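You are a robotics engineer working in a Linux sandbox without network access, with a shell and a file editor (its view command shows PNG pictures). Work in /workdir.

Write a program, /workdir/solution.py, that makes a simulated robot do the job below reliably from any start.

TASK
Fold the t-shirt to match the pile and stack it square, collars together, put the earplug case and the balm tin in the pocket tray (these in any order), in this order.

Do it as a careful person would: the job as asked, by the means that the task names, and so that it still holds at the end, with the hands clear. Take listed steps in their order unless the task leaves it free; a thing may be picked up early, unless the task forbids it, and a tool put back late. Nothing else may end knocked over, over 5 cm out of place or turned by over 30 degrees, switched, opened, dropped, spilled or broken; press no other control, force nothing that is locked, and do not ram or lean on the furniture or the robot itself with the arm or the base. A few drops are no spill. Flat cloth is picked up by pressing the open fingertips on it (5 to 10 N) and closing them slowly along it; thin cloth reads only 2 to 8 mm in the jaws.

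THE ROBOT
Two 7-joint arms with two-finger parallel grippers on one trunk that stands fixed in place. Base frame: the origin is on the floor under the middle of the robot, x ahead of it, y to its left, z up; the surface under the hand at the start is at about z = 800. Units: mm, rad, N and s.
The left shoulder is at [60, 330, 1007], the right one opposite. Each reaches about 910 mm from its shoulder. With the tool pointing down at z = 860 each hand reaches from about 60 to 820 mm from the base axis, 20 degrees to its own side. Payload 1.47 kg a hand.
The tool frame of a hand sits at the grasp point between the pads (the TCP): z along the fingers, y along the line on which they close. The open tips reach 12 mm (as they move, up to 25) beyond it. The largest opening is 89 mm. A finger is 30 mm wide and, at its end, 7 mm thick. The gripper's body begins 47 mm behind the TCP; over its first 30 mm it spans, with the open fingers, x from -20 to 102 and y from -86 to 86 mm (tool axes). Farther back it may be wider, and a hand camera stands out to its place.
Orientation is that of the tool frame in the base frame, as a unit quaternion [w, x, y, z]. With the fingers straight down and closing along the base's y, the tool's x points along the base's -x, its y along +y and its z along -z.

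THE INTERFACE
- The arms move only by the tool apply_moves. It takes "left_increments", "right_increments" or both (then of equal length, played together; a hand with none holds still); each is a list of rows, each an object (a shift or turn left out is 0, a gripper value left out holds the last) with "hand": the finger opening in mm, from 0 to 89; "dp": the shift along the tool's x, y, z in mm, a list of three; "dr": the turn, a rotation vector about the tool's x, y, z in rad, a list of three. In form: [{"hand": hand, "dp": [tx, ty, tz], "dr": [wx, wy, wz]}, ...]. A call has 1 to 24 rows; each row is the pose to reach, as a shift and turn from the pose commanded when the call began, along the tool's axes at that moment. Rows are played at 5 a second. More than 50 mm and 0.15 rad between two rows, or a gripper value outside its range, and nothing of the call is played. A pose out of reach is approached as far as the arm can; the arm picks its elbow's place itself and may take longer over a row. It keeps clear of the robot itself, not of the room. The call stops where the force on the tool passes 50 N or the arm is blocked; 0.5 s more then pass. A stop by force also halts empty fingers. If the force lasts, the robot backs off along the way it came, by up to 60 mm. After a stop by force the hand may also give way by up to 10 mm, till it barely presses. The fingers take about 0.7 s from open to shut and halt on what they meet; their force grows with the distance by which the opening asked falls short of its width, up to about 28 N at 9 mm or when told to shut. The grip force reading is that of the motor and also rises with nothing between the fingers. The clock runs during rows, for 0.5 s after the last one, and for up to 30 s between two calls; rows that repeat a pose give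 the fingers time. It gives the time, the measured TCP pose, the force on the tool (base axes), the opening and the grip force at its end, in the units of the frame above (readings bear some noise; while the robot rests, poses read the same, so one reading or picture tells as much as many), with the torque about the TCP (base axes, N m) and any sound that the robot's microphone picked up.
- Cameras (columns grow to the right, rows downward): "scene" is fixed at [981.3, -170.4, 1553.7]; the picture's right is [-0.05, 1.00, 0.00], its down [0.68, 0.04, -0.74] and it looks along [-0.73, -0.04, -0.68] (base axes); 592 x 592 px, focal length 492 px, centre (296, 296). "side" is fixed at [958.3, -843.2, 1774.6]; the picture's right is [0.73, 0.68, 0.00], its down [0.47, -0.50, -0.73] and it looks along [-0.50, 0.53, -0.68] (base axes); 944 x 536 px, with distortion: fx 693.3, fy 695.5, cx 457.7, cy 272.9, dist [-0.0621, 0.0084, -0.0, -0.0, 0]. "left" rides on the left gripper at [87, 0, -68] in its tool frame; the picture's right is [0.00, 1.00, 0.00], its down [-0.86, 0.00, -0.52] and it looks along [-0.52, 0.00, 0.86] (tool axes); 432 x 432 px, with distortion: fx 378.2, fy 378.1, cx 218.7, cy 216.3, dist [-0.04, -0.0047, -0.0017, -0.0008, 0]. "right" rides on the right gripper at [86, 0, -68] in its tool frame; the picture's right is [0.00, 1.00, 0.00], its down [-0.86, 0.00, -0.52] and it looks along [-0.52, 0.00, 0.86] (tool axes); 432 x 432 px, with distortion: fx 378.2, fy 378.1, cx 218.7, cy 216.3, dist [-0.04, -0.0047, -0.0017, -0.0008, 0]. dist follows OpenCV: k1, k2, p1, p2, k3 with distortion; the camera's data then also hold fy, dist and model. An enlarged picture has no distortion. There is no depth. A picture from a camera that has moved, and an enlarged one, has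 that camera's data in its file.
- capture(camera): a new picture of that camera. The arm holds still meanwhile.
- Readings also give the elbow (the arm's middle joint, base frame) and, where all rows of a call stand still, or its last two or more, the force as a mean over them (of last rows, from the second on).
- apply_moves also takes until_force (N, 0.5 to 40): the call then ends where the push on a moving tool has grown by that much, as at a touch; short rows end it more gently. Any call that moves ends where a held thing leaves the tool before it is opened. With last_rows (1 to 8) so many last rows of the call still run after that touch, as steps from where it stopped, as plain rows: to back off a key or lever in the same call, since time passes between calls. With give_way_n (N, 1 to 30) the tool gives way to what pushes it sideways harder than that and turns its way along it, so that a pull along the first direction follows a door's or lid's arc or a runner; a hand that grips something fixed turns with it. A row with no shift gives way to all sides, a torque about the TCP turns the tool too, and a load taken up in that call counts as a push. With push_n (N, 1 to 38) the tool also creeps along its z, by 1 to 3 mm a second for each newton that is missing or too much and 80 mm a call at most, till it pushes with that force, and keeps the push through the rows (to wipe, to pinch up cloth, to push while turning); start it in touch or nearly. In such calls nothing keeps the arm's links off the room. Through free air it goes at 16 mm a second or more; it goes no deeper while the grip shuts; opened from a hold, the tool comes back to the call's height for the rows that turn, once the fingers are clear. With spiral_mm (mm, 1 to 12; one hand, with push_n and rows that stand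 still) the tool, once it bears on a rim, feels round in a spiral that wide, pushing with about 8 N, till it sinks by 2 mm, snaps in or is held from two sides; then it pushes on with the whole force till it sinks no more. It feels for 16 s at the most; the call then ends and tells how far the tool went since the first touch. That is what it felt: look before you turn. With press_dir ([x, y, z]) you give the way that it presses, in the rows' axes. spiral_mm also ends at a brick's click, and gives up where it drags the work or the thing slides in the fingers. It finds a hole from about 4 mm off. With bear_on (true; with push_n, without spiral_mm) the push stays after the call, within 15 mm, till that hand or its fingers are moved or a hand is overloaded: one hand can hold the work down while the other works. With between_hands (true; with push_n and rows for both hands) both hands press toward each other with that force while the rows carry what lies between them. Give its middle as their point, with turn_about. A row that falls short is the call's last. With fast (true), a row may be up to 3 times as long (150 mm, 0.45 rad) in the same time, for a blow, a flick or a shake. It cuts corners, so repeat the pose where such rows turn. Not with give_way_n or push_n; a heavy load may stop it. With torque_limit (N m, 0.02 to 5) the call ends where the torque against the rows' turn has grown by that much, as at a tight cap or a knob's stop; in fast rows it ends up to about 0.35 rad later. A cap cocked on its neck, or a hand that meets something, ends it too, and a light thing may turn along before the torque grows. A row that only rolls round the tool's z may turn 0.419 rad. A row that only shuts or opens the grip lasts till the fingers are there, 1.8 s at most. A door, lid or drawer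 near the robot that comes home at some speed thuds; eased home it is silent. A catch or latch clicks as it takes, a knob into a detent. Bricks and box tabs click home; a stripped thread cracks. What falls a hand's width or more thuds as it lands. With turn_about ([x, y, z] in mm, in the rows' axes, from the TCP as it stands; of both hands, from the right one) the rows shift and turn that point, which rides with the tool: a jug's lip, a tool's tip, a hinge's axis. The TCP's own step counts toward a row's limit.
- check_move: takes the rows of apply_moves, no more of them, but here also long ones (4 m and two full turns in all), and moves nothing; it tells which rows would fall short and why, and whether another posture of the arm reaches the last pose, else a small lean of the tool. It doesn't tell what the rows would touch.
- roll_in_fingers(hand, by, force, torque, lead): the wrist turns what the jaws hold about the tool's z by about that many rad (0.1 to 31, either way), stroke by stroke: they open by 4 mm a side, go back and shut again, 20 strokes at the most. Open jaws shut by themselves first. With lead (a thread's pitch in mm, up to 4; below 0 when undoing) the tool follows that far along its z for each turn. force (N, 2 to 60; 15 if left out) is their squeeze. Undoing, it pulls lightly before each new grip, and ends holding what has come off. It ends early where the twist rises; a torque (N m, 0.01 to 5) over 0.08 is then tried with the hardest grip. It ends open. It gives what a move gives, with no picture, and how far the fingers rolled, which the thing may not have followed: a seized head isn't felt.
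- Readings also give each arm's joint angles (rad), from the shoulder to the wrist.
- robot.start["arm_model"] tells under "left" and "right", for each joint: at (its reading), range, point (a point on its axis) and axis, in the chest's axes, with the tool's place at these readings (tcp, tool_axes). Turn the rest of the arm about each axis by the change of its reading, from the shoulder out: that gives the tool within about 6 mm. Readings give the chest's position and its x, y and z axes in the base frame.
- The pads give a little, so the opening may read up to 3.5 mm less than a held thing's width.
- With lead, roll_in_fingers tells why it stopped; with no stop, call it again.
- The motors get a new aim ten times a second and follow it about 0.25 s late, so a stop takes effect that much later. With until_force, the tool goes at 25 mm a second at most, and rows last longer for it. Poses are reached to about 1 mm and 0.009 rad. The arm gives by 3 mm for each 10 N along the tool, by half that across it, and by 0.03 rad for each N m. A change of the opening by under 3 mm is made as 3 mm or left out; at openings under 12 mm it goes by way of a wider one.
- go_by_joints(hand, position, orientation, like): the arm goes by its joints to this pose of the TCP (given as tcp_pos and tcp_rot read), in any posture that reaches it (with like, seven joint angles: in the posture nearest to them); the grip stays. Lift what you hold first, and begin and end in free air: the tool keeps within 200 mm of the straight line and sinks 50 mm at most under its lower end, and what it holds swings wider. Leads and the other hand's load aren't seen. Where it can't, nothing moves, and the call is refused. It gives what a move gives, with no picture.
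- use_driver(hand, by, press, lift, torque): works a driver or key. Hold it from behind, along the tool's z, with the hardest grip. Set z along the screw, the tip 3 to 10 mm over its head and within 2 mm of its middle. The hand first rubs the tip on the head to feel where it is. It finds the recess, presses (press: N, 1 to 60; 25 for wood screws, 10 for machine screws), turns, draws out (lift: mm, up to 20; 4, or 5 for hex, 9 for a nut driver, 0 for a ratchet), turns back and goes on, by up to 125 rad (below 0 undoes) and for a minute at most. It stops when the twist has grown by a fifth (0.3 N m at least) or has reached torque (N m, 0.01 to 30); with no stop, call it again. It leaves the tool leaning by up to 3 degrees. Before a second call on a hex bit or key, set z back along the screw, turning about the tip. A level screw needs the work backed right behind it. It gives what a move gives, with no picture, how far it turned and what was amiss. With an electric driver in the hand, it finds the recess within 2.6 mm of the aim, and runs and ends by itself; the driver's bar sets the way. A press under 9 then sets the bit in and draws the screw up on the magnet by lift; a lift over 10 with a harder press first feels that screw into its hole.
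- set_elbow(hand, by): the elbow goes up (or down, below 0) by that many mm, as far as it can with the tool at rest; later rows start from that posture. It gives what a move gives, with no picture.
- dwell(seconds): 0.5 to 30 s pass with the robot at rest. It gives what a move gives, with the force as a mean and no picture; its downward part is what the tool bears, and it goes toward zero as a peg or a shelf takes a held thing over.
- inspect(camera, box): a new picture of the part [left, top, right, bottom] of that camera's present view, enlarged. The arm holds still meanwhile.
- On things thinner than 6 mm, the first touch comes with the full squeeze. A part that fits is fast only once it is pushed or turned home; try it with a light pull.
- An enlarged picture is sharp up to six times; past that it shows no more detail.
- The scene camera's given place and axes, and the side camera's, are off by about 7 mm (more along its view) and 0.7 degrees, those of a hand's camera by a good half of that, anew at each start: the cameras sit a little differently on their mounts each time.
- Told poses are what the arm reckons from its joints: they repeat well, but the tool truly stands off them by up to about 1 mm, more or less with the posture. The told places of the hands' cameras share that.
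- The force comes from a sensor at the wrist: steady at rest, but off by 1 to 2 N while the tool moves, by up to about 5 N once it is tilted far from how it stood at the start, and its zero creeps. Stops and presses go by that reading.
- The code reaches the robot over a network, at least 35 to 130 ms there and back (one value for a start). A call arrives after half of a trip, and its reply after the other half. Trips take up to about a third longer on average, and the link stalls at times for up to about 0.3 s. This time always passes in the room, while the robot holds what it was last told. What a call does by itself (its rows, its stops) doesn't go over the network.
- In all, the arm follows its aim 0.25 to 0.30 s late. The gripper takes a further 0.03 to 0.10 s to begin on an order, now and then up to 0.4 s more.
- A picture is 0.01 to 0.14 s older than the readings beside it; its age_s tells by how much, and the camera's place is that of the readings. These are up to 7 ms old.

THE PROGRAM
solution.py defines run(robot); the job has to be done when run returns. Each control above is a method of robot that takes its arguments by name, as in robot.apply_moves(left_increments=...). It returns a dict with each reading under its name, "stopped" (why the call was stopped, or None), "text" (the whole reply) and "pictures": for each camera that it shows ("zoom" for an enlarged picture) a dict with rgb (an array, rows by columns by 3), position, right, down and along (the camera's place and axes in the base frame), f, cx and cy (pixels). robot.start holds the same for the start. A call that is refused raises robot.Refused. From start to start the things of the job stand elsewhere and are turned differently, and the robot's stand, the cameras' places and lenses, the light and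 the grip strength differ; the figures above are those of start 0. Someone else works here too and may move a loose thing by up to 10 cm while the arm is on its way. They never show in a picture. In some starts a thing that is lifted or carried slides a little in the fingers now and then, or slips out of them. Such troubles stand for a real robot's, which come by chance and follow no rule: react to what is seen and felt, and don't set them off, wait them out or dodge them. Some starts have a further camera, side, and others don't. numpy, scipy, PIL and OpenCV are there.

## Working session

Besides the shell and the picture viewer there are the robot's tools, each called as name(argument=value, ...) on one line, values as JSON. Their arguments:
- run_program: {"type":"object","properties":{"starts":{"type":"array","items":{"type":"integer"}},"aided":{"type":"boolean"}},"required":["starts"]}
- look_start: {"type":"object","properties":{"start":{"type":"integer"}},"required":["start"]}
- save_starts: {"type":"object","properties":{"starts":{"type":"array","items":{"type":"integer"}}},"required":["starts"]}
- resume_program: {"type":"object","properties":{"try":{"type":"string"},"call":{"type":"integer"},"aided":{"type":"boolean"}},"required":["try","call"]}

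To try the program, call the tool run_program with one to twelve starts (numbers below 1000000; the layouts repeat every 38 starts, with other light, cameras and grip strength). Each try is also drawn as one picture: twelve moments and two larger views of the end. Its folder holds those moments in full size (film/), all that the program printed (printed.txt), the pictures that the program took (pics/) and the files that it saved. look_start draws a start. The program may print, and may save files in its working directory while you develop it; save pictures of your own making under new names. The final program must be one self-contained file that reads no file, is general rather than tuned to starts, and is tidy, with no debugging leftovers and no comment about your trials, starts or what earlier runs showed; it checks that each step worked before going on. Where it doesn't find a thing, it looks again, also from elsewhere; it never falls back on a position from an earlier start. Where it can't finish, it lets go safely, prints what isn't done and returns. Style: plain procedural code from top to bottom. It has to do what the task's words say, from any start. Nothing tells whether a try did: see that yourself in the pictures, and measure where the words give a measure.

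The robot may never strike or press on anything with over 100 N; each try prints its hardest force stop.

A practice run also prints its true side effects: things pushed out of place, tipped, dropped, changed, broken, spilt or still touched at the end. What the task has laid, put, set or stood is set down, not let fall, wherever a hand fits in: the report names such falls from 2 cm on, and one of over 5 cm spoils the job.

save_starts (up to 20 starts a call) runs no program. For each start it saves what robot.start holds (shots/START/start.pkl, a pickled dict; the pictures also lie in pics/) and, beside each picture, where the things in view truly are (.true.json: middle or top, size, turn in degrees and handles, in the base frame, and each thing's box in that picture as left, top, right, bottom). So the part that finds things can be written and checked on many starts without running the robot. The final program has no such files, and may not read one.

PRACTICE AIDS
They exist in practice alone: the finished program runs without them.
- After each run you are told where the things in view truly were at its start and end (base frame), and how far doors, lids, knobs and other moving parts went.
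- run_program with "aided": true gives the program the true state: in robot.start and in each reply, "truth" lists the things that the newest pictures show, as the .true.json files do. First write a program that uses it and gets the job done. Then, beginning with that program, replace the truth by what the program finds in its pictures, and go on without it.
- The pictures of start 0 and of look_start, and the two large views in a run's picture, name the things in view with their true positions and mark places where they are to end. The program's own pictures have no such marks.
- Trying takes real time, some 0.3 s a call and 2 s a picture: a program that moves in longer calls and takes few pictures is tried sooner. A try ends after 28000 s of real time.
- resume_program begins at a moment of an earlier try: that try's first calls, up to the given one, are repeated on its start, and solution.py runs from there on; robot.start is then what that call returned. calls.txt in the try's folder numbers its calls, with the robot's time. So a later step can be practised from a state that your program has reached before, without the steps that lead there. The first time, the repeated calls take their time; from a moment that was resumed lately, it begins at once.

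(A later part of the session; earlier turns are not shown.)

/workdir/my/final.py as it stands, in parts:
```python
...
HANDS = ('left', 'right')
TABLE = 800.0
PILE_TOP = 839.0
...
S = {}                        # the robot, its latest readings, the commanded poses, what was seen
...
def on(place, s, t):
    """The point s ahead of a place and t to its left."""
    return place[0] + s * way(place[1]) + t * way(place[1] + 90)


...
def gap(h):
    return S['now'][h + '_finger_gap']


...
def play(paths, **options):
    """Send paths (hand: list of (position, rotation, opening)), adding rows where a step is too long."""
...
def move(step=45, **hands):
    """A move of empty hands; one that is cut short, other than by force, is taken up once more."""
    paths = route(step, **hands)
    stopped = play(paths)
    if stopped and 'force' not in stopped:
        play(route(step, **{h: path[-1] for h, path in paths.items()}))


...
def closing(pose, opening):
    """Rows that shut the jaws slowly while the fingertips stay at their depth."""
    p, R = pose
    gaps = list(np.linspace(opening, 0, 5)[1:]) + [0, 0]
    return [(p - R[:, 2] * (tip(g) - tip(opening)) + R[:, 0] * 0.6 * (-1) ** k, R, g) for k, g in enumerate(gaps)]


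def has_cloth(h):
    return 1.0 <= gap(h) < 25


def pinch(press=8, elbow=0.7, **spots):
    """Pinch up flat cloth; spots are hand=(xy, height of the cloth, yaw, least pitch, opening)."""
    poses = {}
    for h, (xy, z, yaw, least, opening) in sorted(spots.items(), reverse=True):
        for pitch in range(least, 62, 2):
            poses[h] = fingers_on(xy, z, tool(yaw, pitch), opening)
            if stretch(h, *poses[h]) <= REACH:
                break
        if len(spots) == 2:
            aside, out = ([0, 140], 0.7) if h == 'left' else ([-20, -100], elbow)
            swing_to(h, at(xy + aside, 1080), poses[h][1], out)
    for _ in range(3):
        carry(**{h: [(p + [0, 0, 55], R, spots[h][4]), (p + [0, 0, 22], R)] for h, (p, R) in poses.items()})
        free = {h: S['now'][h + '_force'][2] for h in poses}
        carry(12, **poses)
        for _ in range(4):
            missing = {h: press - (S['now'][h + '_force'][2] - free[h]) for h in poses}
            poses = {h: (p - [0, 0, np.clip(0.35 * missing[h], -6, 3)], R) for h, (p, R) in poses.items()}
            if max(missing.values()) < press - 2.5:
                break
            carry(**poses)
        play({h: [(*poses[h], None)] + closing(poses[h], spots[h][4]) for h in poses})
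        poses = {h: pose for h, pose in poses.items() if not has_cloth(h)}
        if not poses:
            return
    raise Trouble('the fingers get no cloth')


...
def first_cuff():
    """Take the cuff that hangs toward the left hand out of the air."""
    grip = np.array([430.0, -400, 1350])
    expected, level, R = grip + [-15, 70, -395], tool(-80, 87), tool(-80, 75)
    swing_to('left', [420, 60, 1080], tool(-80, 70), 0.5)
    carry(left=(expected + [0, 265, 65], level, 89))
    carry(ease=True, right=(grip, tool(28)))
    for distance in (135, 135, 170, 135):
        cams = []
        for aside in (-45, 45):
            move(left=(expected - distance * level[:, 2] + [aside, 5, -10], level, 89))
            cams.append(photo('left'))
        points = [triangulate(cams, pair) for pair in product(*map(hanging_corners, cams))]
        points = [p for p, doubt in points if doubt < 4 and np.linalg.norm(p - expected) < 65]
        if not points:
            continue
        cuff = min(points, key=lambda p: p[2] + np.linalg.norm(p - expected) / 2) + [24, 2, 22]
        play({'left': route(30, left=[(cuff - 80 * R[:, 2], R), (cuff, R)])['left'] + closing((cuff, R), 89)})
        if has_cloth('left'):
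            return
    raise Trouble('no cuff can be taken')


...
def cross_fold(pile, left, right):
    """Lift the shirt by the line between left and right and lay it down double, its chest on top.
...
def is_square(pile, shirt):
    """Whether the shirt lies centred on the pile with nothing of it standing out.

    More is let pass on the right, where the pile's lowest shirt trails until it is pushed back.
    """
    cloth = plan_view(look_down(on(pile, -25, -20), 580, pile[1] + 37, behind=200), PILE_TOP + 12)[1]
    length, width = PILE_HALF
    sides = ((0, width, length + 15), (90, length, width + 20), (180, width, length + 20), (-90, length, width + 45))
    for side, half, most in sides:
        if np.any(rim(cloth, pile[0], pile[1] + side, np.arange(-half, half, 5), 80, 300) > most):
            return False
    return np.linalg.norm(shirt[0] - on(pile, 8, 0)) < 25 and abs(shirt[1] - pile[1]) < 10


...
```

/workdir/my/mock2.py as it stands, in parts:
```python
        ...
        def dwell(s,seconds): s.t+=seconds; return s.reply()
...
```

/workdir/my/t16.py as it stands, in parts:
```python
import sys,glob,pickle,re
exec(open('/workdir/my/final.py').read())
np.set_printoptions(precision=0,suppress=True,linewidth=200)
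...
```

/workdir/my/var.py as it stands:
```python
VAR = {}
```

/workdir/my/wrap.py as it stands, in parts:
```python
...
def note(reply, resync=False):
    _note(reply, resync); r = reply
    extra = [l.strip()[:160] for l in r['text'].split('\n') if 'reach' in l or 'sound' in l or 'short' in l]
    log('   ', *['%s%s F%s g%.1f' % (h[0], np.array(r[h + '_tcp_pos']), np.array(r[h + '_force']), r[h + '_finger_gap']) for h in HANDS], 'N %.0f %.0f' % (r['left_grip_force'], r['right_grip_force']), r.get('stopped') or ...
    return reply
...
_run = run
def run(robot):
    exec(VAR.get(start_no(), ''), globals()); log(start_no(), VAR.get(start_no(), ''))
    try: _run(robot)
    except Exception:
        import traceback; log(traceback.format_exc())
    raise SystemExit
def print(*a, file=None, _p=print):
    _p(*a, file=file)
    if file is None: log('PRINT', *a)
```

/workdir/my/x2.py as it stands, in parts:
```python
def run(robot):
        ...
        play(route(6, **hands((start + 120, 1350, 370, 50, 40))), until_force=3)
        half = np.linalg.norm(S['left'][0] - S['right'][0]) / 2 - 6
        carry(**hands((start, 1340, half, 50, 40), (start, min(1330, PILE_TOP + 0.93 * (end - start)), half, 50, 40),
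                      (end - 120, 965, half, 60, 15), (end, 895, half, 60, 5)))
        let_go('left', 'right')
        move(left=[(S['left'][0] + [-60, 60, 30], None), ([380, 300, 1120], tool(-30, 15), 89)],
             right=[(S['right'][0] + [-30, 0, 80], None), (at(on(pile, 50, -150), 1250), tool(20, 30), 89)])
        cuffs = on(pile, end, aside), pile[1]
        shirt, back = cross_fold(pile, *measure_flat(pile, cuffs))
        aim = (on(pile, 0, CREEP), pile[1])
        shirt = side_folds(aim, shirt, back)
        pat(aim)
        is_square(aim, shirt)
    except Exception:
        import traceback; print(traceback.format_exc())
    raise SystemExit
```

resume_program(try="028_start325", call=60, aided=true)

```text
start 325: the program ran to its end; ended at 228 s after 47 calls; force stops 0; side effects: crew pile was pushed out of place; picture: runs/032_start325/film.png
truly, at the start (base frame, mm): blue crew t-shirt middle [403.0, -479.0, 845.0], its own corners (two of the hem, then the upper outer ends) [[295.0, -484.0, 808.0], [414.0, -473.0, 801.0], [297.0, -539.0, 802.0], [332.0, -417.0, 801.0]], the middle of its top edge [529.0, -516.0, 803.0], 11% lying open; earplug case middle [479.0, 99.0, 810.0], turned -91.0 degrees; pocket tray top [349.0, 88.0, 804.0], turned -90.0 degrees; balm tin middle [468.0, 16.0, 810.0], turned -125.0 degrees; drill driver chuck middle [737.0, -40.0, 1007.0], turned to -0.0 degrees (shut 0.0, open 360.0); pocket tray middle [349.0, 88.0, 812.0], turned -90.0 degrees; drill driver trigger middle [832.0, -40.0, 959.0], slid to -0.0 (shut 0.0, open 8.0); drill driver middle [845.0, -40.0, 944.0], turned 90.0 degrees; drill driver direction switch middle [862.0, -44.0, 974.0], slid to 0.0 (shut 0.0, open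 8.0); drill driver battery release button middle [806.0, -40.0, 838.0], slid to -0.0 (shut 0.0, open 4.0)
truly, at the end (base frame, mm): blue crew t-shirt middle [532.0, -309.0, 852.0], its own corners (two of the hem, then the upper outer ends) [[651.0, -274.0, 841.0], [703.0, -329.0, 842.0], [594.0, -231.0, 840.0], [556.0, -347.0, 853.0]], the middle of its top edge [710.0, -301.0, 841.0], 27% lying open; earplug case middle [479.0, 99.0, 810.0], turned -91.0 degrees; pocket tray top [349.0, 88.0, 804.0], turned -90.0 degrees; balm tin middle [468.0, 16.0, 810.0], turned -125.0 degrees; pocket tray middle [349.0, 88.0, 812.0], turned -90.0 degrees; drill driver chuck middle [737.0, -40.0, 1007.0], turned to -0.0 degrees (shut 0.0, open 360.0)
truly, parts that move: drill driver chuck turns from 0 (shut) to 360 (open) degrees: -0 at the start, -0 to -0 on the way, -0 at the end; drill driver trigger slides from 0 (shut) to 8 (open) mm: -0 at the start, -0 to -0 on the way, -0 at the end; drill driver direction switch slides from 0 (shut) to 8 (open) mm: 0 at the start, 0 to 0 on the way, 0 at the end; drill driver battery release button slides from 0 (shut) to 4 (open) mm: -0 at the start, -0 to -0 on the way, -0 at the end; fluted dowel slides from 0 (shut) to 25 (open) mm: 0 at the start, 0 to 0 on the way, 0 at the end; arbor press ram slides from 0 (shut) to 40 (open) mm: -0 at the start, -0 to -0 on the way, -0 at the end; glue gun switch turns from -8 (shut) to 8 (open) degrees: -8 at the start, -8 to -8 on the way, -8 at the end; arbor press lever turns from 0 (shut) to 100 (open) degrees: -0 at the start, -0 to -0 on the way, -0 at the end
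```

```bash
cd /workdir; cut -c1-170 runs/032_start325/log.txt
```

```text
[22 119.6]     l[ 333.  -92. 1350.] F[-1. -0. -2.] g4.8 r[ 371. -723. 1350.] F[ 0.  0. -1.] g3.8 N 3 28 
[22 119.6] RESULT place_pile ([ 534. -317.] 3.4)
[35 121.4]     l[ 333.  -92. 1350.] F[-2. -0. -2.] g3.5 r[ 371. -723. 1350.] F[ 0.  0. -1.] g3.8 N 28 28 
[55 124.3]     l[ 330.  -46. 1350.] F[-1. -3. -2.] g3.5 r[ 375. -769. 1350.] F[-0.  2. -1.] g3.8 N 28 28 stopped in row 10 (left hand): the force on the tool changed by a
[92 128.7]     l[585. -38. 895.] F[-2. -2. -1.] g3.5 r[ 627. -750.  895.] F[-0.  2. -0.] g3.8 N 28 28 
[107 131.2]     l[582.  24. 953.] F[-2. -0. -1.] g45.1 r[ 620. -751.  985.] F[ 0.  0. -1.] g44.8 N 0 0 
[110 135.0]     l[ 382.  300. 1121.] F[-1.  0. -1.] g88.3 r[ 592. -465. 1249.] F[ 0. -0. -0.] g89.0 N 0 0 
[110 135.0] ===== flat
[112 136.5]     l[ 382.  300. 1121.] F[-0.  0. -0.] g88.3 r[ 437. -404. 1336.] F[ 1. -0. -1.] g89.0 N 0 0 
[115 140.5]     l[ 382.  300. 1121.] F[-0.  0. -1.] g88.3 r[ 439. -403. 1337.] F[ 0. -0. -1.] g89.0 N 0 0 
[116 140.5] RESULT measure_flat ([ 449. -170.] [ 467. -626.]) true pile None
[116 140.5] ===== lay2
[118 142.7]     l[ 382.  300. 1121.] F[-0.  0. -1.] g88.3 r[ 446. -693. 1080.] F[ 0. -0. -0.] g89.0 N 0 0 
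[121 144.5]     l[ 451.  -65. 1079.] F[-0.  0. -1.] g88.3 r[ 446. -693. 1080.] F[ 0.  0. -0.] g89.0 N 0 0 
[123 147.3]     l[ 451. -196.  888.] F[-1.  0. -0.] g59.5 r[ 466. -591.  846.] F[ 0.  0. -0.] g60.2 N 0 0 
[128 148.5]     l[ 451. -196.  867.] F[-0.  0. -0.] g59.5 r[ 466. -592.  824.] F[1. 0. 1.] g60.2 N 0 1 
[135 149.2]     l[ 451. -196.  865.] F[-1.  0.  2.] g59.5 r[ 467. -592.  824.] F[-0.  1.  4.] g60.5 N 0 2 
[153 151.2]     l[ 452. -196.  869.] F[0. 0. 4.] g4.5 r[ 467. -592.  827.] F[ 1. -1.  6.] g4.5 N 9 13 
[197 155.4]     l[ 672. -168. 1254.] F[-2.  0. -2.] g3.5 r[ 698. -576. 1252.] F[ 0. -0. -1.] g3.8 N 7 28 
[212 157.4]     l[ 671. -153. 1253.] F[-1. -1. -2.] g3.5 r[ 698. -590. 1252.] F[ 0.  1. -1.] g3.8 N 7 28 stopped in row 7 (right hand): the force on the tool changed by a
[252 161.6]     l[ 339. -179.  872.] F[ 0. -1. -0.] g3.5 r[ 366. -604.  870.] F[ 1.  1. -1.] g3.8 N 8 28 
[264 163.4]     l[ 320. -162.  959.] F[-0.  0. -1.] g44.5 r[ 347. -605.  960.] F[ 0. -0. -1.] g45.1 N 0 0 
[267 166.1]     l[ 397.  160. 1084.] F[-1.  0. -1.] g89.0 r[ 600. -414. 1151.] F[ 0.  0. -0.] g45.4 N 0 0 
[271 168.5]     l[ 397.  160. 1084.] F[-0.  0. -1.] g89.0 r[ 507. -359. 1230.] F[ 0. -0. -0.] g45.4 N 0 0 
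[272 170.5]     l[ 397.  160. 1084.] F[-0.  0. -1.] g89.0 r[ 460. -317. 1316.] F[ 0.  0. -0.] g88.3 N 0 0 
[273 170.5] RESULT cross_fold (([ 516. -390.] 0.4) -161.0) true pile None
[273 170.5] ===== jfold
[277 173.2]     l[ 397.  160. 1084.] F[-0.  0. -1.] g89.0 r[ 614. -361. 1080.] F[ 1.  0. -0.] g89.0 N 0 0 
[280 176.0]     l[ 378.  -97. 1080.] F[-0.  0. -0.] g89.0 r[ 614. -361. 1080.] F[ 0.  0. -0.] g88.3 N 0 0 
[284 178.6]     l[ 376. -235.  887.] F[-0. -0. -0.] g65.9 r[ 632. -261.  881.] F[ 1. -0. -0.] g79.7 N 0 0 
[301 180.3]     l[ 375. -235.  865.] F[-0.  0.  2.] g65.9 r[ 632. -261.  860.] F[ 1. -1.  2.] g80.0 N 1 1 
[309 181.1]     l[ 375. -236.  864.] F[-0.  1.  4.] g66.6 r[ 633. -261.  859.] F[ 0. -1.  4.] g80.3 N 1 2 
[342 183.1]     l[ 375. -238.  869.] F[ 0. -1.  6.] g6.1 r[ 633. -260.  869.] F[-0. -1.  6.] g12.5 N 14 5 
[411 188.6]     l[ 389. -110. 1362.] F[-1. -0. -2.] g4.8 r[ 645. -181. 1347.] F[ 0. -0. -2.] g7.0 N 28 22 
[418 189.4]     l[ 389. -109. 1368.] F[-1. -0. -2.] g4.8 r[ 646. -181. 1351.] F[ 0. -0. -2.] g7.0 N 28 22 
[478 195.8]     l[ 408. -457. 1134.] F[-1. -0. -2.] g4.5 r[ 660. -521. 1134.] F[-0.  0. -1.] g6.7 N 28 22 
[489 197.0]     l[ 408. -461. 1130.] F[-1.  0. -2.] g4.5 r[ 660. -525. 1131.] F[-0. -0. -1.] g6.7 N 28 21 
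[551 202.3]     l[ 386. -183.  878.] F[-0. -1. -1.] g4.5 r[ 645. -191.  882.] F[ 0. -1.  1.] g6.4 N 28 21 
[571 204.9]     l[ 374. -144.  957.] F[-1.  0. -1.] g35.2 r[ 646. -187.  974.] F[ 0.  0. -0.] g34.6 N 0 0 
[575 208.5]     l[ 401.  160. 1080.] F[-0.  0. -1.] g89.0 r[ 600. -406. 1149.] F[ 0.  0. -0.] g34.6 N 0 0 
[578 210.4]     l[ 401.  160. 1080.] F[-0.  0. -1.] g89.0 r[ 506. -352. 1229.] F[ 0.  0. -0.] g34.6 N 0 0 
[580 212.2]     l[ 401.  160. 1080.] F[-1.  0. -1.] g89.0 r[ 459. -310. 1178.] F[ 0.  0. -1.] g89.0 N 0 0 
[581 212.2] RESULT side_folds ([ 548. -315.] 8.1) true pile ([ 533. -316.] 3.0)
[581 212.2] STATE jfold top_z 881.0 corners [ 181. -114.] [147. 140.] [-178.  122.] [-153. -110.] neck [178.   6.] lower slab [ 5. -5.] -3.0
[581 212.2] ===== pat
[587 216.1]     l[ 401.  160. 1080.] F[-0.  0. -1.] g89.0 r[ 416. -433.  922.] F[ 0.  0. -0.] g89.0 N 0 0 
[612 219.5]     l[ 401.  160. 1081.] F[-0.  0. -1.] g89.0 r[ 418. -432.  856.] F[2. 1. 6.] g89.9 N 0 3 
[623 220.8]     l[ 401.  160. 1080.] F[-1.  0. -1.] g89.0 r[ 415. -432. 1002.] F[-0. -0. -1.] g89.0 N 0 0 
[623 220.8] RESULT pat None true pile ([ 533. -316.] 3.0)
[626 223.2]     l[ 401.  160. 1081.] F[-0.  0. -1.] g89.0 r[ 431. -617.  951.] F[ 0. -0. -1.] g89.0 N 0 0 
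[628 224.4]     l[ 401.  160. 1081.] F[-0.  0. -1.] g89.0 r[ 428. -567. 1051.] F[ 1. -0. -1.] g89.0 N 0 0 
[628 224.4] ===== check
[630 226.4]     l[ 400.  160. 1081.] F[-0.  0. -1.] g89.0 r[ 355. -463. 1271.] F[ 0.  0. -1.] g89.0 N 0 0 
[632 228.1]     l[ 400.  160. 1081.] F[-1.  0. -1.] g89.0 r[ 355. -464. 1270.] F[ 0.  0. -1.] g89.0 N 0 0 
[634 228.1] RESULT is_square True true pile None
```

```bash
cd /workdir; cp my/final.py my/final_028.py; python3 - <<'E'
s=open('my/final.py').read()
s=s.replace('''def has_cloth(h):
    return 1.0 <= gap(h) < 25
''','''def has_cloth(h):
    return 1.0 <= gap(h) < 25


def tighten(*hands):
    """Jaws that have halted on bulky cloth hardly squeeze it once it gives; a fresh order to shut makes them."""
    weak = [h for h in hands if S['now'][h + '_grip_force'] < 24]
    if weak:
        play({h: [(*S[h], opening) for opening in (3, 3, 0, 0)] for h in weak})
''')
s=s.replace('''        play({h: [(*poses[h], None)] + closing(poses[h], spots[h][4]) for h in poses})
''','''        play({h: [(*poses[h], None)] + closing(poses[h], spots[h][4]) for h in poses})
        tighten(*poses)
''')
s=s.replace('''closing((cuff, R), 89)})
''','''closing((cuff, R), 89)})
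        tighten('left')
''')
s=s.replace("(-90, length, width + 45))","(-90, length, width + 60))")
open('my/final.py','w').write(s)
E
diff my/final_028.py my/final.py; cat my/final.py my/wrap.py my/var.py my/x2.py > solution.py
```

```text
282a283,289
> def tighten(*hands):
>     """Jaws that have halted on bulky cloth hardly squeeze it once it gives; a fresh order to shut makes them."""
>     weak = [h for h in hands if S['now'][h + '_grip_force'] < 24]
>     if weak:
>         play({h: [(*S[h], opening) for opening in (3, 3, 0, 0)] for h in weak})
> 
> 
304a312
>         tighten(*poses)
812a821
>         tighten('left')
1007c1016
<     sides = ((0, width, length + 15), (90, length, width + 20), (180, width, length + 20), (-90, length, width + 45))
---
>     sides = ((0, width, length + 15), (90, length, width + 20), (180, width, length + 20), (-90, length, width + 60))
```

resume_program(try="028_start325", call=60, aided=true)

```text
start 325: the program ran to its end; ended at 240 s after 50 calls; force stops 0; side effects: crew pile was pushed out of place; picture: runs/033_start325/film.png
truly, at the start (base frame, mm): blue crew t-shirt middle [403.0, -479.0, 845.0], its own corners (two of the hem, then the upper outer ends) [[295.0, -484.0, 808.0], [414.0, -473.0, 801.0], [297.0, -539.0, 802.0], [332.0, -417.0, 801.0]], the middle of its top edge [529.0, -516.0, 803.0], 11% lying open; earplug case middle [479.0, 99.0, 810.0], turned -91.0 degrees; pocket tray top [349.0, 88.0, 804.0], turned -90.0 degrees; balm tin middle [468.0, 16.0, 810.0], turned -125.0 degrees; drill driver chuck middle [737.0, -40.0, 1007.0], turned to -0.0 degrees (shut 0.0, open 360.0); pocket tray middle [349.0, 88.0, 812.0], turned -90.0 degrees; drill driver trigger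 middle [832.0, -40.0, 959.0], slid to -0.0 (shut 0.0, open 8.0); drill driver middle [845.0, -40.0, 944.0], turned 90.0 degrees; drill driver direction switch middle [862.0, -44.0, 974.0], slid to 0.0 (shut 0.0, open 8.0); drill driver battery release button middle [806.0, -40.0, 838.0], slid to -0.0 (shut 0.0, open 4.0)
truly, at the end (base frame, mm): blue crew t-shirt middle [522.0, -311.0, 851.0], its own corners (two of the hem, then the upper outer ends) [[644.0, -280.0, 841.0], [693.0, -353.0, 842.0], [582.0, -242.0, 840.0], [559.0, -354.0, 848.0]], the middle of its top edge [698.0, -301.0, 841.0], 28% lying open; earplug case middle [479.0, 99.0, 810.0], turned -91.0 degrees; pocket tray top [349.0, 88.0, 804.0], turned -90.0 degrees; balm tin middle [468.0, 16.0, 810.0], turned -125.0 degrees; pocket tray middle [349.0, 88.0, 812.0], turned -90.0 degrees; drill driver chuck middle [737.0, -40.0, 1007.0], turned to -0.0 degrees (shut 0.0, open 360.0)
truly, parts that move: drill driver chuck turns from 0 (shut) to 360 (open) degrees: -0 at the start, -0 to -0 on the way, -0 at the end; drill driver trigger slides from 0 (shut) to 8 (open) mm: -0 at the start, -0 to -0 on the way, -0 at the end; drill driver direction switch slides from 0 (shut) to 8 (open) mm: 0 at the start, 0 to 0 on the way, 0 at the end; drill driver battery release button slides from 0 (shut) to 4 (open) mm: -0 at the start, -0 to -0 on the way, -0 at the end; fluted dowel slides from 0 (shut) to 25 (open) mm: 0 at the start, 0 to 0 on the way, 0 at the end; arbor press ram slides from 0 (shut) to 40 (open) mm: -0 at the start, -0 to -0 on the way, -0 at the end; glue gun switch turns from -8 (shut) to 8 (open) degrees: -8 at the start, -8 to -8 on the way, -8 at the end; arbor press lever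 turns from 0 (shut) to 100 (open) degrees: -0 at the start, -0 to -0 on the way, -0 at the end
```

```bash
cd /workdir; cut -c1-170 runs/033_start325/log.txt | sed -n '12,60p'; python3 my/pk.py my/v.png 2 'p*_check_right' 850 runs/032_start325 runs/033_start325
```

```text
[125 141.6] ===== lay2
[127 144.0]     l[ 382.  300. 1121.] F[-0.  0. -1.] g88.3 r[ 447. -693. 1080.] F[ 0.  0. -0.] g89.0 N 0 0 
[130 145.8]     l[ 450.  -64. 1080.] F[-0.  0. -1.] g88.3 r[ 447. -693. 1080.] F[ 0.  0. -0.] g89.0 N 0 0 
[132 147.9]     l[ 450. -197.  888.] F[-0.  0. -1.] g59.5 r[ 467. -591.  846.] F[ 0.  0. -0.] g60.2 N 0 0 
[137 148.9]     l[ 450. -196.  866.] F[-0.  0. -0.] g59.5 r[ 467. -592.  824.] F[1. 0. 1.] g60.2 N 0 0 
[144 149.6]     l[ 450. -196.  866.] F[-1.  0.  2.] g59.5 r[ 467. -592.  824.] F[-0.  1.  5.] g60.5 N 0 1 
[152 150.4]     l[ 450. -196.  865.] F[-1.  1.  4.] g59.5 r[ 467. -592.  824.] F[0. 1. 6.] g60.5 N 0 1 
[172 152.4]     l[ 450. -197.  869.] F[-1. -1.  6.] g5.8 r[ 468. -592.  827.] F[ 1. -0.  6.] g5.1 N 9 6 
[242 159.1]     l[ 450. -197.  869.] F[-1. -0.  2.] g3.8 r[ 468. -592.  828.] F[0. 0. 1.] g5.1 N 28 5 
[293 164.1]     l[ 672. -167. 1253.] F[-1. -0. -2.] g3.8 r[ 697. -575. 1253.] F[ 0.  0. -1.] g4.8 N 28 5 
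[307 165.9]     l[ 671. -155. 1253.] F[-1. -2. -2.] g3.8 r[ 697. -587. 1252.] F[ 0.  2. -1.] g4.8 N 28 5 stopped in row 7 (right hand): the force on the tool changed by a
[364 170.9]     l[ 340. -178.  870.] F[-0. -0. -0.] g3.8 r[ 366. -600.  870.] F[ 0.  1. -0.] g4.8 N 28 4 
[389 172.7]     l[ 321. -162.  958.] F[-1.  1. -0.] g45.1 r[ 348. -601.  960.] F[ 0. -0. -1.] g44.8 N 0 0 
[395 176.1]     l[ 400.  162. 1085.] F[-1.  0. -1.] g88.3 r[ 602. -414. 1151.] F[ 0.  0. -0.] g44.8 N 0 0 
[400 178.6]     l[ 400.  161. 1084.] F[-0.  0. -1.] g88.3 r[ 507. -359. 1230.] F[ 0.  0. -0.] g44.8 N 0 0 
[402 179.8]     l[ 400.  162. 1084.] F[-0.  0. -1.] g88.3 r[ 460. -317. 1317.] F[ 0.  0. -0.] g88.3 N 0 0 
[403 179.8] RESULT cross_fold (([ 515. -385.] 1.0) -159.7) true pile None
[403 179.8] ===== jfold
[408 182.5]     l[ 400.  162. 1084.] F[-1.  0. -1.] g88.3 r[ 612. -354. 1080.] F[ 0.  0. -0.] g88.3 N 0 0 
[415 186.2]     l[ 376.  -93. 1080.] F[ 0.  0. -1.] g88.3 r[ 612. -354. 1080.] F[ 0. -0. -0.] g88.3 N 0 0 
[420 188.7]     l[ 374. -233.  887.] F[-0. -0. -0.] g66.6 r[ 632. -257.  881.] F[ 0.  0. -1.] g79.7 N 0 0 
[428 189.7]     l[ 374. -234.  865.] F[-0. -0.  0.] g66.6 r[ 632. -256.  860.] F[0. 0. 1.] g79.7 N 0 0 
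[437 190.5]     l[ 374. -234.  864.] F[-0.  0.  3.] g66.6 r[ 632. -256.  859.] F[-1.  0.  4.] g80.0 N 0 1 
[466 192.8]     l[ 373. -235.  870.] F[ 1. -1.  5.] g7.0 r[ 632. -257.  868.] F[-2. -2.  9.] g9.3 N 7 14 
[505 195.3]     l[ 373. -235.  871.] F[ 0. -0.  1.] g4.8 r[ 632. -258.  869.] F[ 0. -0.  1.] g7.7 N 22 28 
[592 200.7]     l[ 389. -109. 1362.] F[-1. -0. -2.] g4.8 r[ 646. -182. 1346.] F[ 0. -0. -2.] g6.7 N 21 28 
[601 201.5]     l[ 389. -110. 1368.] F[-1. -0. -2.] g4.8 r[ 647. -181. 1351.] F[ 0. -0. -2.] g6.7 N 22 28 
[666 206.9]     l[ 409. -458. 1135.] F[-1. -0. -2.] g4.8 r[ 660. -522. 1134.] F[ 0.  0. -2.] g6.7 N 22 28 
[676 207.8]     l[ 410. -461. 1131.] F[-2. -0. -2.] g4.8 r[ 661. -525. 1132.] F[ 0.  0. -1.] g6.7 N 21 28 
[731 212.4]     l[ 387. -184.  878.] F[-0. -0.  0.] g4.8 r[ 646. -192.  881.] F[ 0. -1.  0.] g6.4 N 22 28 
[749 215.0]     l[ 375. -144.  958.] F[-1.  0. -1.] g34.9 r[ 646. -187.  973.] F[ 0.  0. -1.] g35.2 N 0 0 
[753 218.5]     l[ 399.  159. 1080.] F[-1.  0. -1.] g88.3 r[ 599. -407. 1149.] F[ 0.  0. -0.] g35.2 N 0 0 
[755 220.3]     l[ 398.  159. 1080.] F[-1.  0. -1.] g88.3 r[ 506. -351. 1229.] F[-0. -0. -0.] g35.2 N 0 0 
[756 221.4]     l[ 399.  160. 1080.] F[-0.  0. -1.] g88.3 r[ 460. -310. 1177.] F[-0. -0. -1.] g88.3 N 0 0 
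[757 221.4] RESULT side_folds ([ 538. -312.] 5.5) true pile ([ 533. -316.] 3.0)
[757 221.4] STATE jfold top_z 883.0 corners [ 160. -134.] [147. 136.] [-176.  129.] [-164. -116.] neck [166.   9.] lower slab [ 5. -5.] -3.0
[757 221.4] ===== pat
[761 225.4]     l[ 399.  160. 1080.] F[-0.  0. -1.] g88.3 r[ 416. -432.  920.] F[ 0. -0. -0.] g88.3 N 0 0 
[790 229.1]     l[ 398.  160. 1080.] F[-1. -0. -1.] g88.3 r[ 421. -432.  859.] F[0. 0. 2.] g89.3 N 0 2 stopped in row 12 (right hand): the force on the tool changed by as
[802 230.5]     l[ 399.  159. 1080.] F[-0.  0. -1.] g88.3 r[ 417. -432. 1000.] F[ 0.  0. -1.] g88.3 N 0 0 
[802 230.5] RESULT pat None true pile ([ 533. -316.] 3.0)
[806 233.4]     l[ 399.  159. 1080.] F[-1.  0. -1.] g88.3 r[ 432. -616.  949.] F[ 0. -0. -1.] g88.3 N 0 0 
[808 234.6]     l[ 399.  159. 1080.] F[-0.  0. -1.] g88.3 r[ 430. -566. 1049.] F[ 0.  0. -1.] g88.3 N 0 0 
[808 234.6] ===== check
[811 237.4]     l[ 399.  159. 1080.] F[-0.  0. -1.] g88.3 r[ 360. -462. 1269.] F[ 0.  0. -1.] g88.3 N 0 0 
[815 239.9]     l[ 399.  160. 1080.] F[-1.  0. -1.] g88.3 r[ 354. -463. 1270.] F[ 0.  0. -1.] g88.3 N 0 0 
[816 239.9] RESULT is_square True true pile None
```

```bash
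cd /workdir; cp my/x2.py my/x2_full.py; python3 - <<'E'
s=open('my/x2.py').read()
a=s.index("        shirt, back = cross_fold("); b=s.index("    except Exception:")
s=s[:a]+'''        global tighten
        seqs = [[3, 0], [4, 0], [6, 0], [8, 0]]
        n = [0]
        def st(hs): return ' '.join('%s %.1f/%.0fN' % (h[0], gap(h), S['now'][h + '_grip_force']) for h in hs)
        def tighten(*hs):
            print('closed', st(hs))
            t = S['now']['time']; note(S['robot'].dwell(seconds=0.6)); print('   dwell', st(hs))
            for seq in seqs[n[0] % 2:] :
                weak = [h for h in hs if S['now'][h + '_grip_force'] < 20]
                if not weak: break
                for g in seq:
                    t = S['now']['time']; play({h: [(*S[h], g)] for h in weak}); print('   order', g, st(weak), '%.1fs' % (S['now']['time'] - t))
            n[0] += 1
        first = True
        for s, t in ((-60, 100), (-20, 60), (-100, 60), (-60, 20), (20, 100), (-130, 100), (20, 20), (-140, 20)):
            spots = dict(left=(on(pile, s, t), PILE_TOP + 3, pile[1] - 90, 15, 60), right=(on(pile, s, t - 340), TABLE + 3, pile[1] - 90, 0, 60))
            if not first:
                globals()['swing_to'] = lambda *a, **k: None
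            first = False
            pinch(**spots)
            play({h: [(*S[h], 60)] for h in HANDS}); move(**{h: (S[h][0] + [0, 0, 50], None) for h in HANDS})
'''+s[b:]
s=s.replace("def run(robot):\n","def run(robot):\n    global tighten\n").replace("        global tighten\n        seqs","        seqs")
open('my/x2.py','w').write(s)
E
cat my/final.py my/wrap.py my/var.py my/x2.py > solution.py; python3 -m py_compile solution.py && echo ok
```

```text
ok
```

resume_program(try="028_start325", call=60, aided=true)

```text
start 325: the program ran to its end; ended at 283 s after 95 calls; force stops 0; side effects: crew pile was pushed out of place; picture: runs/034_start325/film.png
truly, at the start (base frame, mm): blue crew t-shirt middle [403.0, -479.0, 845.0], its own corners (two of the hem, then the upper outer ends) [[295.0, -484.0, 808.0], [414.0, -473.0, 801.0], [297.0, -539.0, 802.0], [332.0, -417.0, 801.0]], the middle of its top edge [529.0, -516.0, 803.0], 11% lying open; earplug case middle [479.0, 99.0, 810.0], turned -91.0 degrees; pocket tray top [349.0, 88.0, 804.0], turned -90.0 degrees; balm tin middle [468.0, 16.0, 810.0], turned -125.0 degrees; drill driver chuck middle [737.0, -40.0, 1007.0], turned to -0.0 degrees (shut 0.0, open 360.0); pocket tray middle [349.0, 88.0, 812.0], turned -90.0 degrees; drill driver trigger middle [832.0, -40.0, 959.0], slid to -0.0 (shut 0.0, open 8.0); drill driver middle [845.0, -40.0, 944.0], turned 90.0 degrees; drill driver direction switch middle [862.0, -44.0, 974.0], slid to 0.0 (shut 0.0, open 8.0); drill driver battery release button middle [806.0, -40.0, 838.0], slid to -0.0 (shut 0.0, open 4.0)
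truly, at the end (base frame, mm): blue crew t-shirt middle [459.0, -396.0, 812.0], its own corners (two of the hem, then the upper outer ends) [[244.0, -167.0, 683.0], [251.0, -614.0, 665.0], [587.0, -731.0, 805.0], [537.0, -96.0, 818.0]], the middle of its top edge [484.0, -399.0, 845.0], 54% lying open; earplug case middle [479.0, 99.0, 810.0], turned -91.0 degrees; pocket tray top [349.0, 88.0, 804.0], turned -90.0 degrees; balm tin middle [468.0, 16.0, 810.0], turned -125.0 degrees; folded crew t-shirt middle [533.0, -316.0, 829.0], turned -87.0 degrees; folded crew t-shirt middle [538.0, -321.0, 809.0], turned -90.0 degrees; pocket tray middle [349.0, 88.0, 812.0], turned -90.0 degrees; drill driver chuck middle [737.0, -40.0, 1007.0], turned to -0.0 degrees (shut 0.0, open 360.0)
truly, parts that move: drill driver chuck turns from 0 (shut) to 360 (open) degrees: -0 at the start, -0 to -0 on the way, -0 at the end; drill driver trigger slides from 0 (shut) to 8 (open) mm: -0 at the start, -0 to -0 on the way, -0 at the end; drill driver direction switch slides from 0 (shut) to 8 (open) mm: 0 at the start, 0 to 0 on the way, 0 at the end; drill driver battery release button slides from 0 (shut) to 4 (open) mm: -0 at the start, -0 to -0 on the way, -0 at the end; fluted dowel slides from 0 (shut) to 25 (open) mm: 0 at the start, 0 to 0 on the way, 0 at the end; arbor press ram slides from 0 (shut) to 40 (open) mm: -0 at the start, -0 to -0 on the way, -0 at the end; glue gun switch turns from -8 (shut) to 8 (open) degrees: -8 at the start, -8 to -8 on the way, -8 at the end; arbor press lever turns from 0 (shut) to 100 (open) degrees: -0 at the start, -0 to -0 on the way, -0 at the end
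closed r 5.8/4N l 6.7/9N
   dwell r 5.8/4N l 6.7/9N
   order 3 r 4.5/5N l 4.8/7N 1.8s
   order 0 r 3.5/28N l 3.8/28N 1.0s
closed r 4.5/13N l 6.4/15N
   dwell r 3.5/28N l 6.4/15N
   order 4 l 6.4/15N 1.3s
   order 0 l 6.4/15N 5.6s
   order 6 l 7.7/7N 1.4s
   order 0 l 7.7/7N 5.6s
   order 8 l 8.3/4N 1.2s
   order 0 l 8.3/4N 5.6s
closed r 5.1/5N l 4.8/5N
   dwell r 5.1/5N l 4.8/5N
   order 3 r 4.8/4N l 4.8/5N 1.6s
   order 0 r 4.8/3N l 4.8/4N 5.7s
   order 4 r 4.8/4N l 4.8/5N 0.7s
   order 0 r 4.8/4N l 4.8/5N 5.6s
   order 6 r 6.1/0N l 5.8/0N 1.3s
   order 0 r 3.5/27N l 3.5/28N 1.0s
closed r 1.6/28N l 5.1/5N
   dwell r 1.6/28N l 5.1/4N
   order 4 l 4.8/4N 1.6s
   order 0 l 4.8/4N 5.6s
   order 6 l 6.1/1N 0.8s
   order 0 l 3.5/28N 1.0s
closed r 6.4/23N l 7.7/25N
   dwell r 6.4/24N l 7.7/25N
closed r 5.1/6N l 3.8/23N
   dwell r 5.1/6N l 3.8/28N
   order 4 r 4.8/5N 1.6s
   order 0 r 3.8/28N 0.9s
closed r 6.4/8N l 7.0/19N
   dwell r 6.4/7N l 7.0/19N
   order 3 r 6.1/10N l 7.0/19N 2.3s
   order 0 r 5.1/28N l 7.0/19N 0.9s
   order 4 l 7.0/19N 0.8s
   order 0 l 7.0/18N 0.8s
   order 6 l 7.0/19N 0.7s
   order 0 l 7.0/19N 0.8s
   order 8 l 7.0/16N 1.3s
   order 0 l 7.0/16N 0.8s
closed r 1.6/28N l 4.8/17N
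   dwell r 1.6/27N l 4.8/17N
   order 4 l 5.8/5N 1.8s
   order 0 l 4.5/28N 1.0s
```

```bash
cd /workdir; python3 - <<'E'
s=open('my/final.py').read()
a=s.index("def tighten("); b=s.index("def pinch(")
s=s[:a]+'''def tighten(*hands):
    """Jaws that have halted on bulky cloth hardly squeeze it once it gives: ease them and shut them anew."""
    for more in (-2, 1.2, 2):
        weak = [h for h in hands if S['now'][h + '_grip_force'] < 12]
        if weak:
            play({h: [(*S[h], max(gap(h) + more, 3)), (*S[h], 0)] for h in weak})


'''+s[b:]
open('my/final.py','w').write(s)
E
cat my/final.py my/wrap.py my/var.py > solution.py; cp solution.py /tmp/dev.py; timeout 500 python3 my/mock2.py /tmp/dev.py 0 8 2>&1 | tail -8
```

```text
All done.
0 (737, -40) t=281 ['[4 227.4] PRINT shove [ 11. 210.] -0', '[4 242.6] PRINT shove [0. 0.] -0', '[4 280.6] PRINT All done.'] 
   ('jfold', 'err left') 11 at [ 377. -137.  993.]  
All done.
8 (837, -190) t=285 ['[4 226.0] PRINT shove [-36. 247.] -0', '[4 241.6] PRINT shove [ 0. -0.] 3', '[4 285.0] PRINT All done.']  
```

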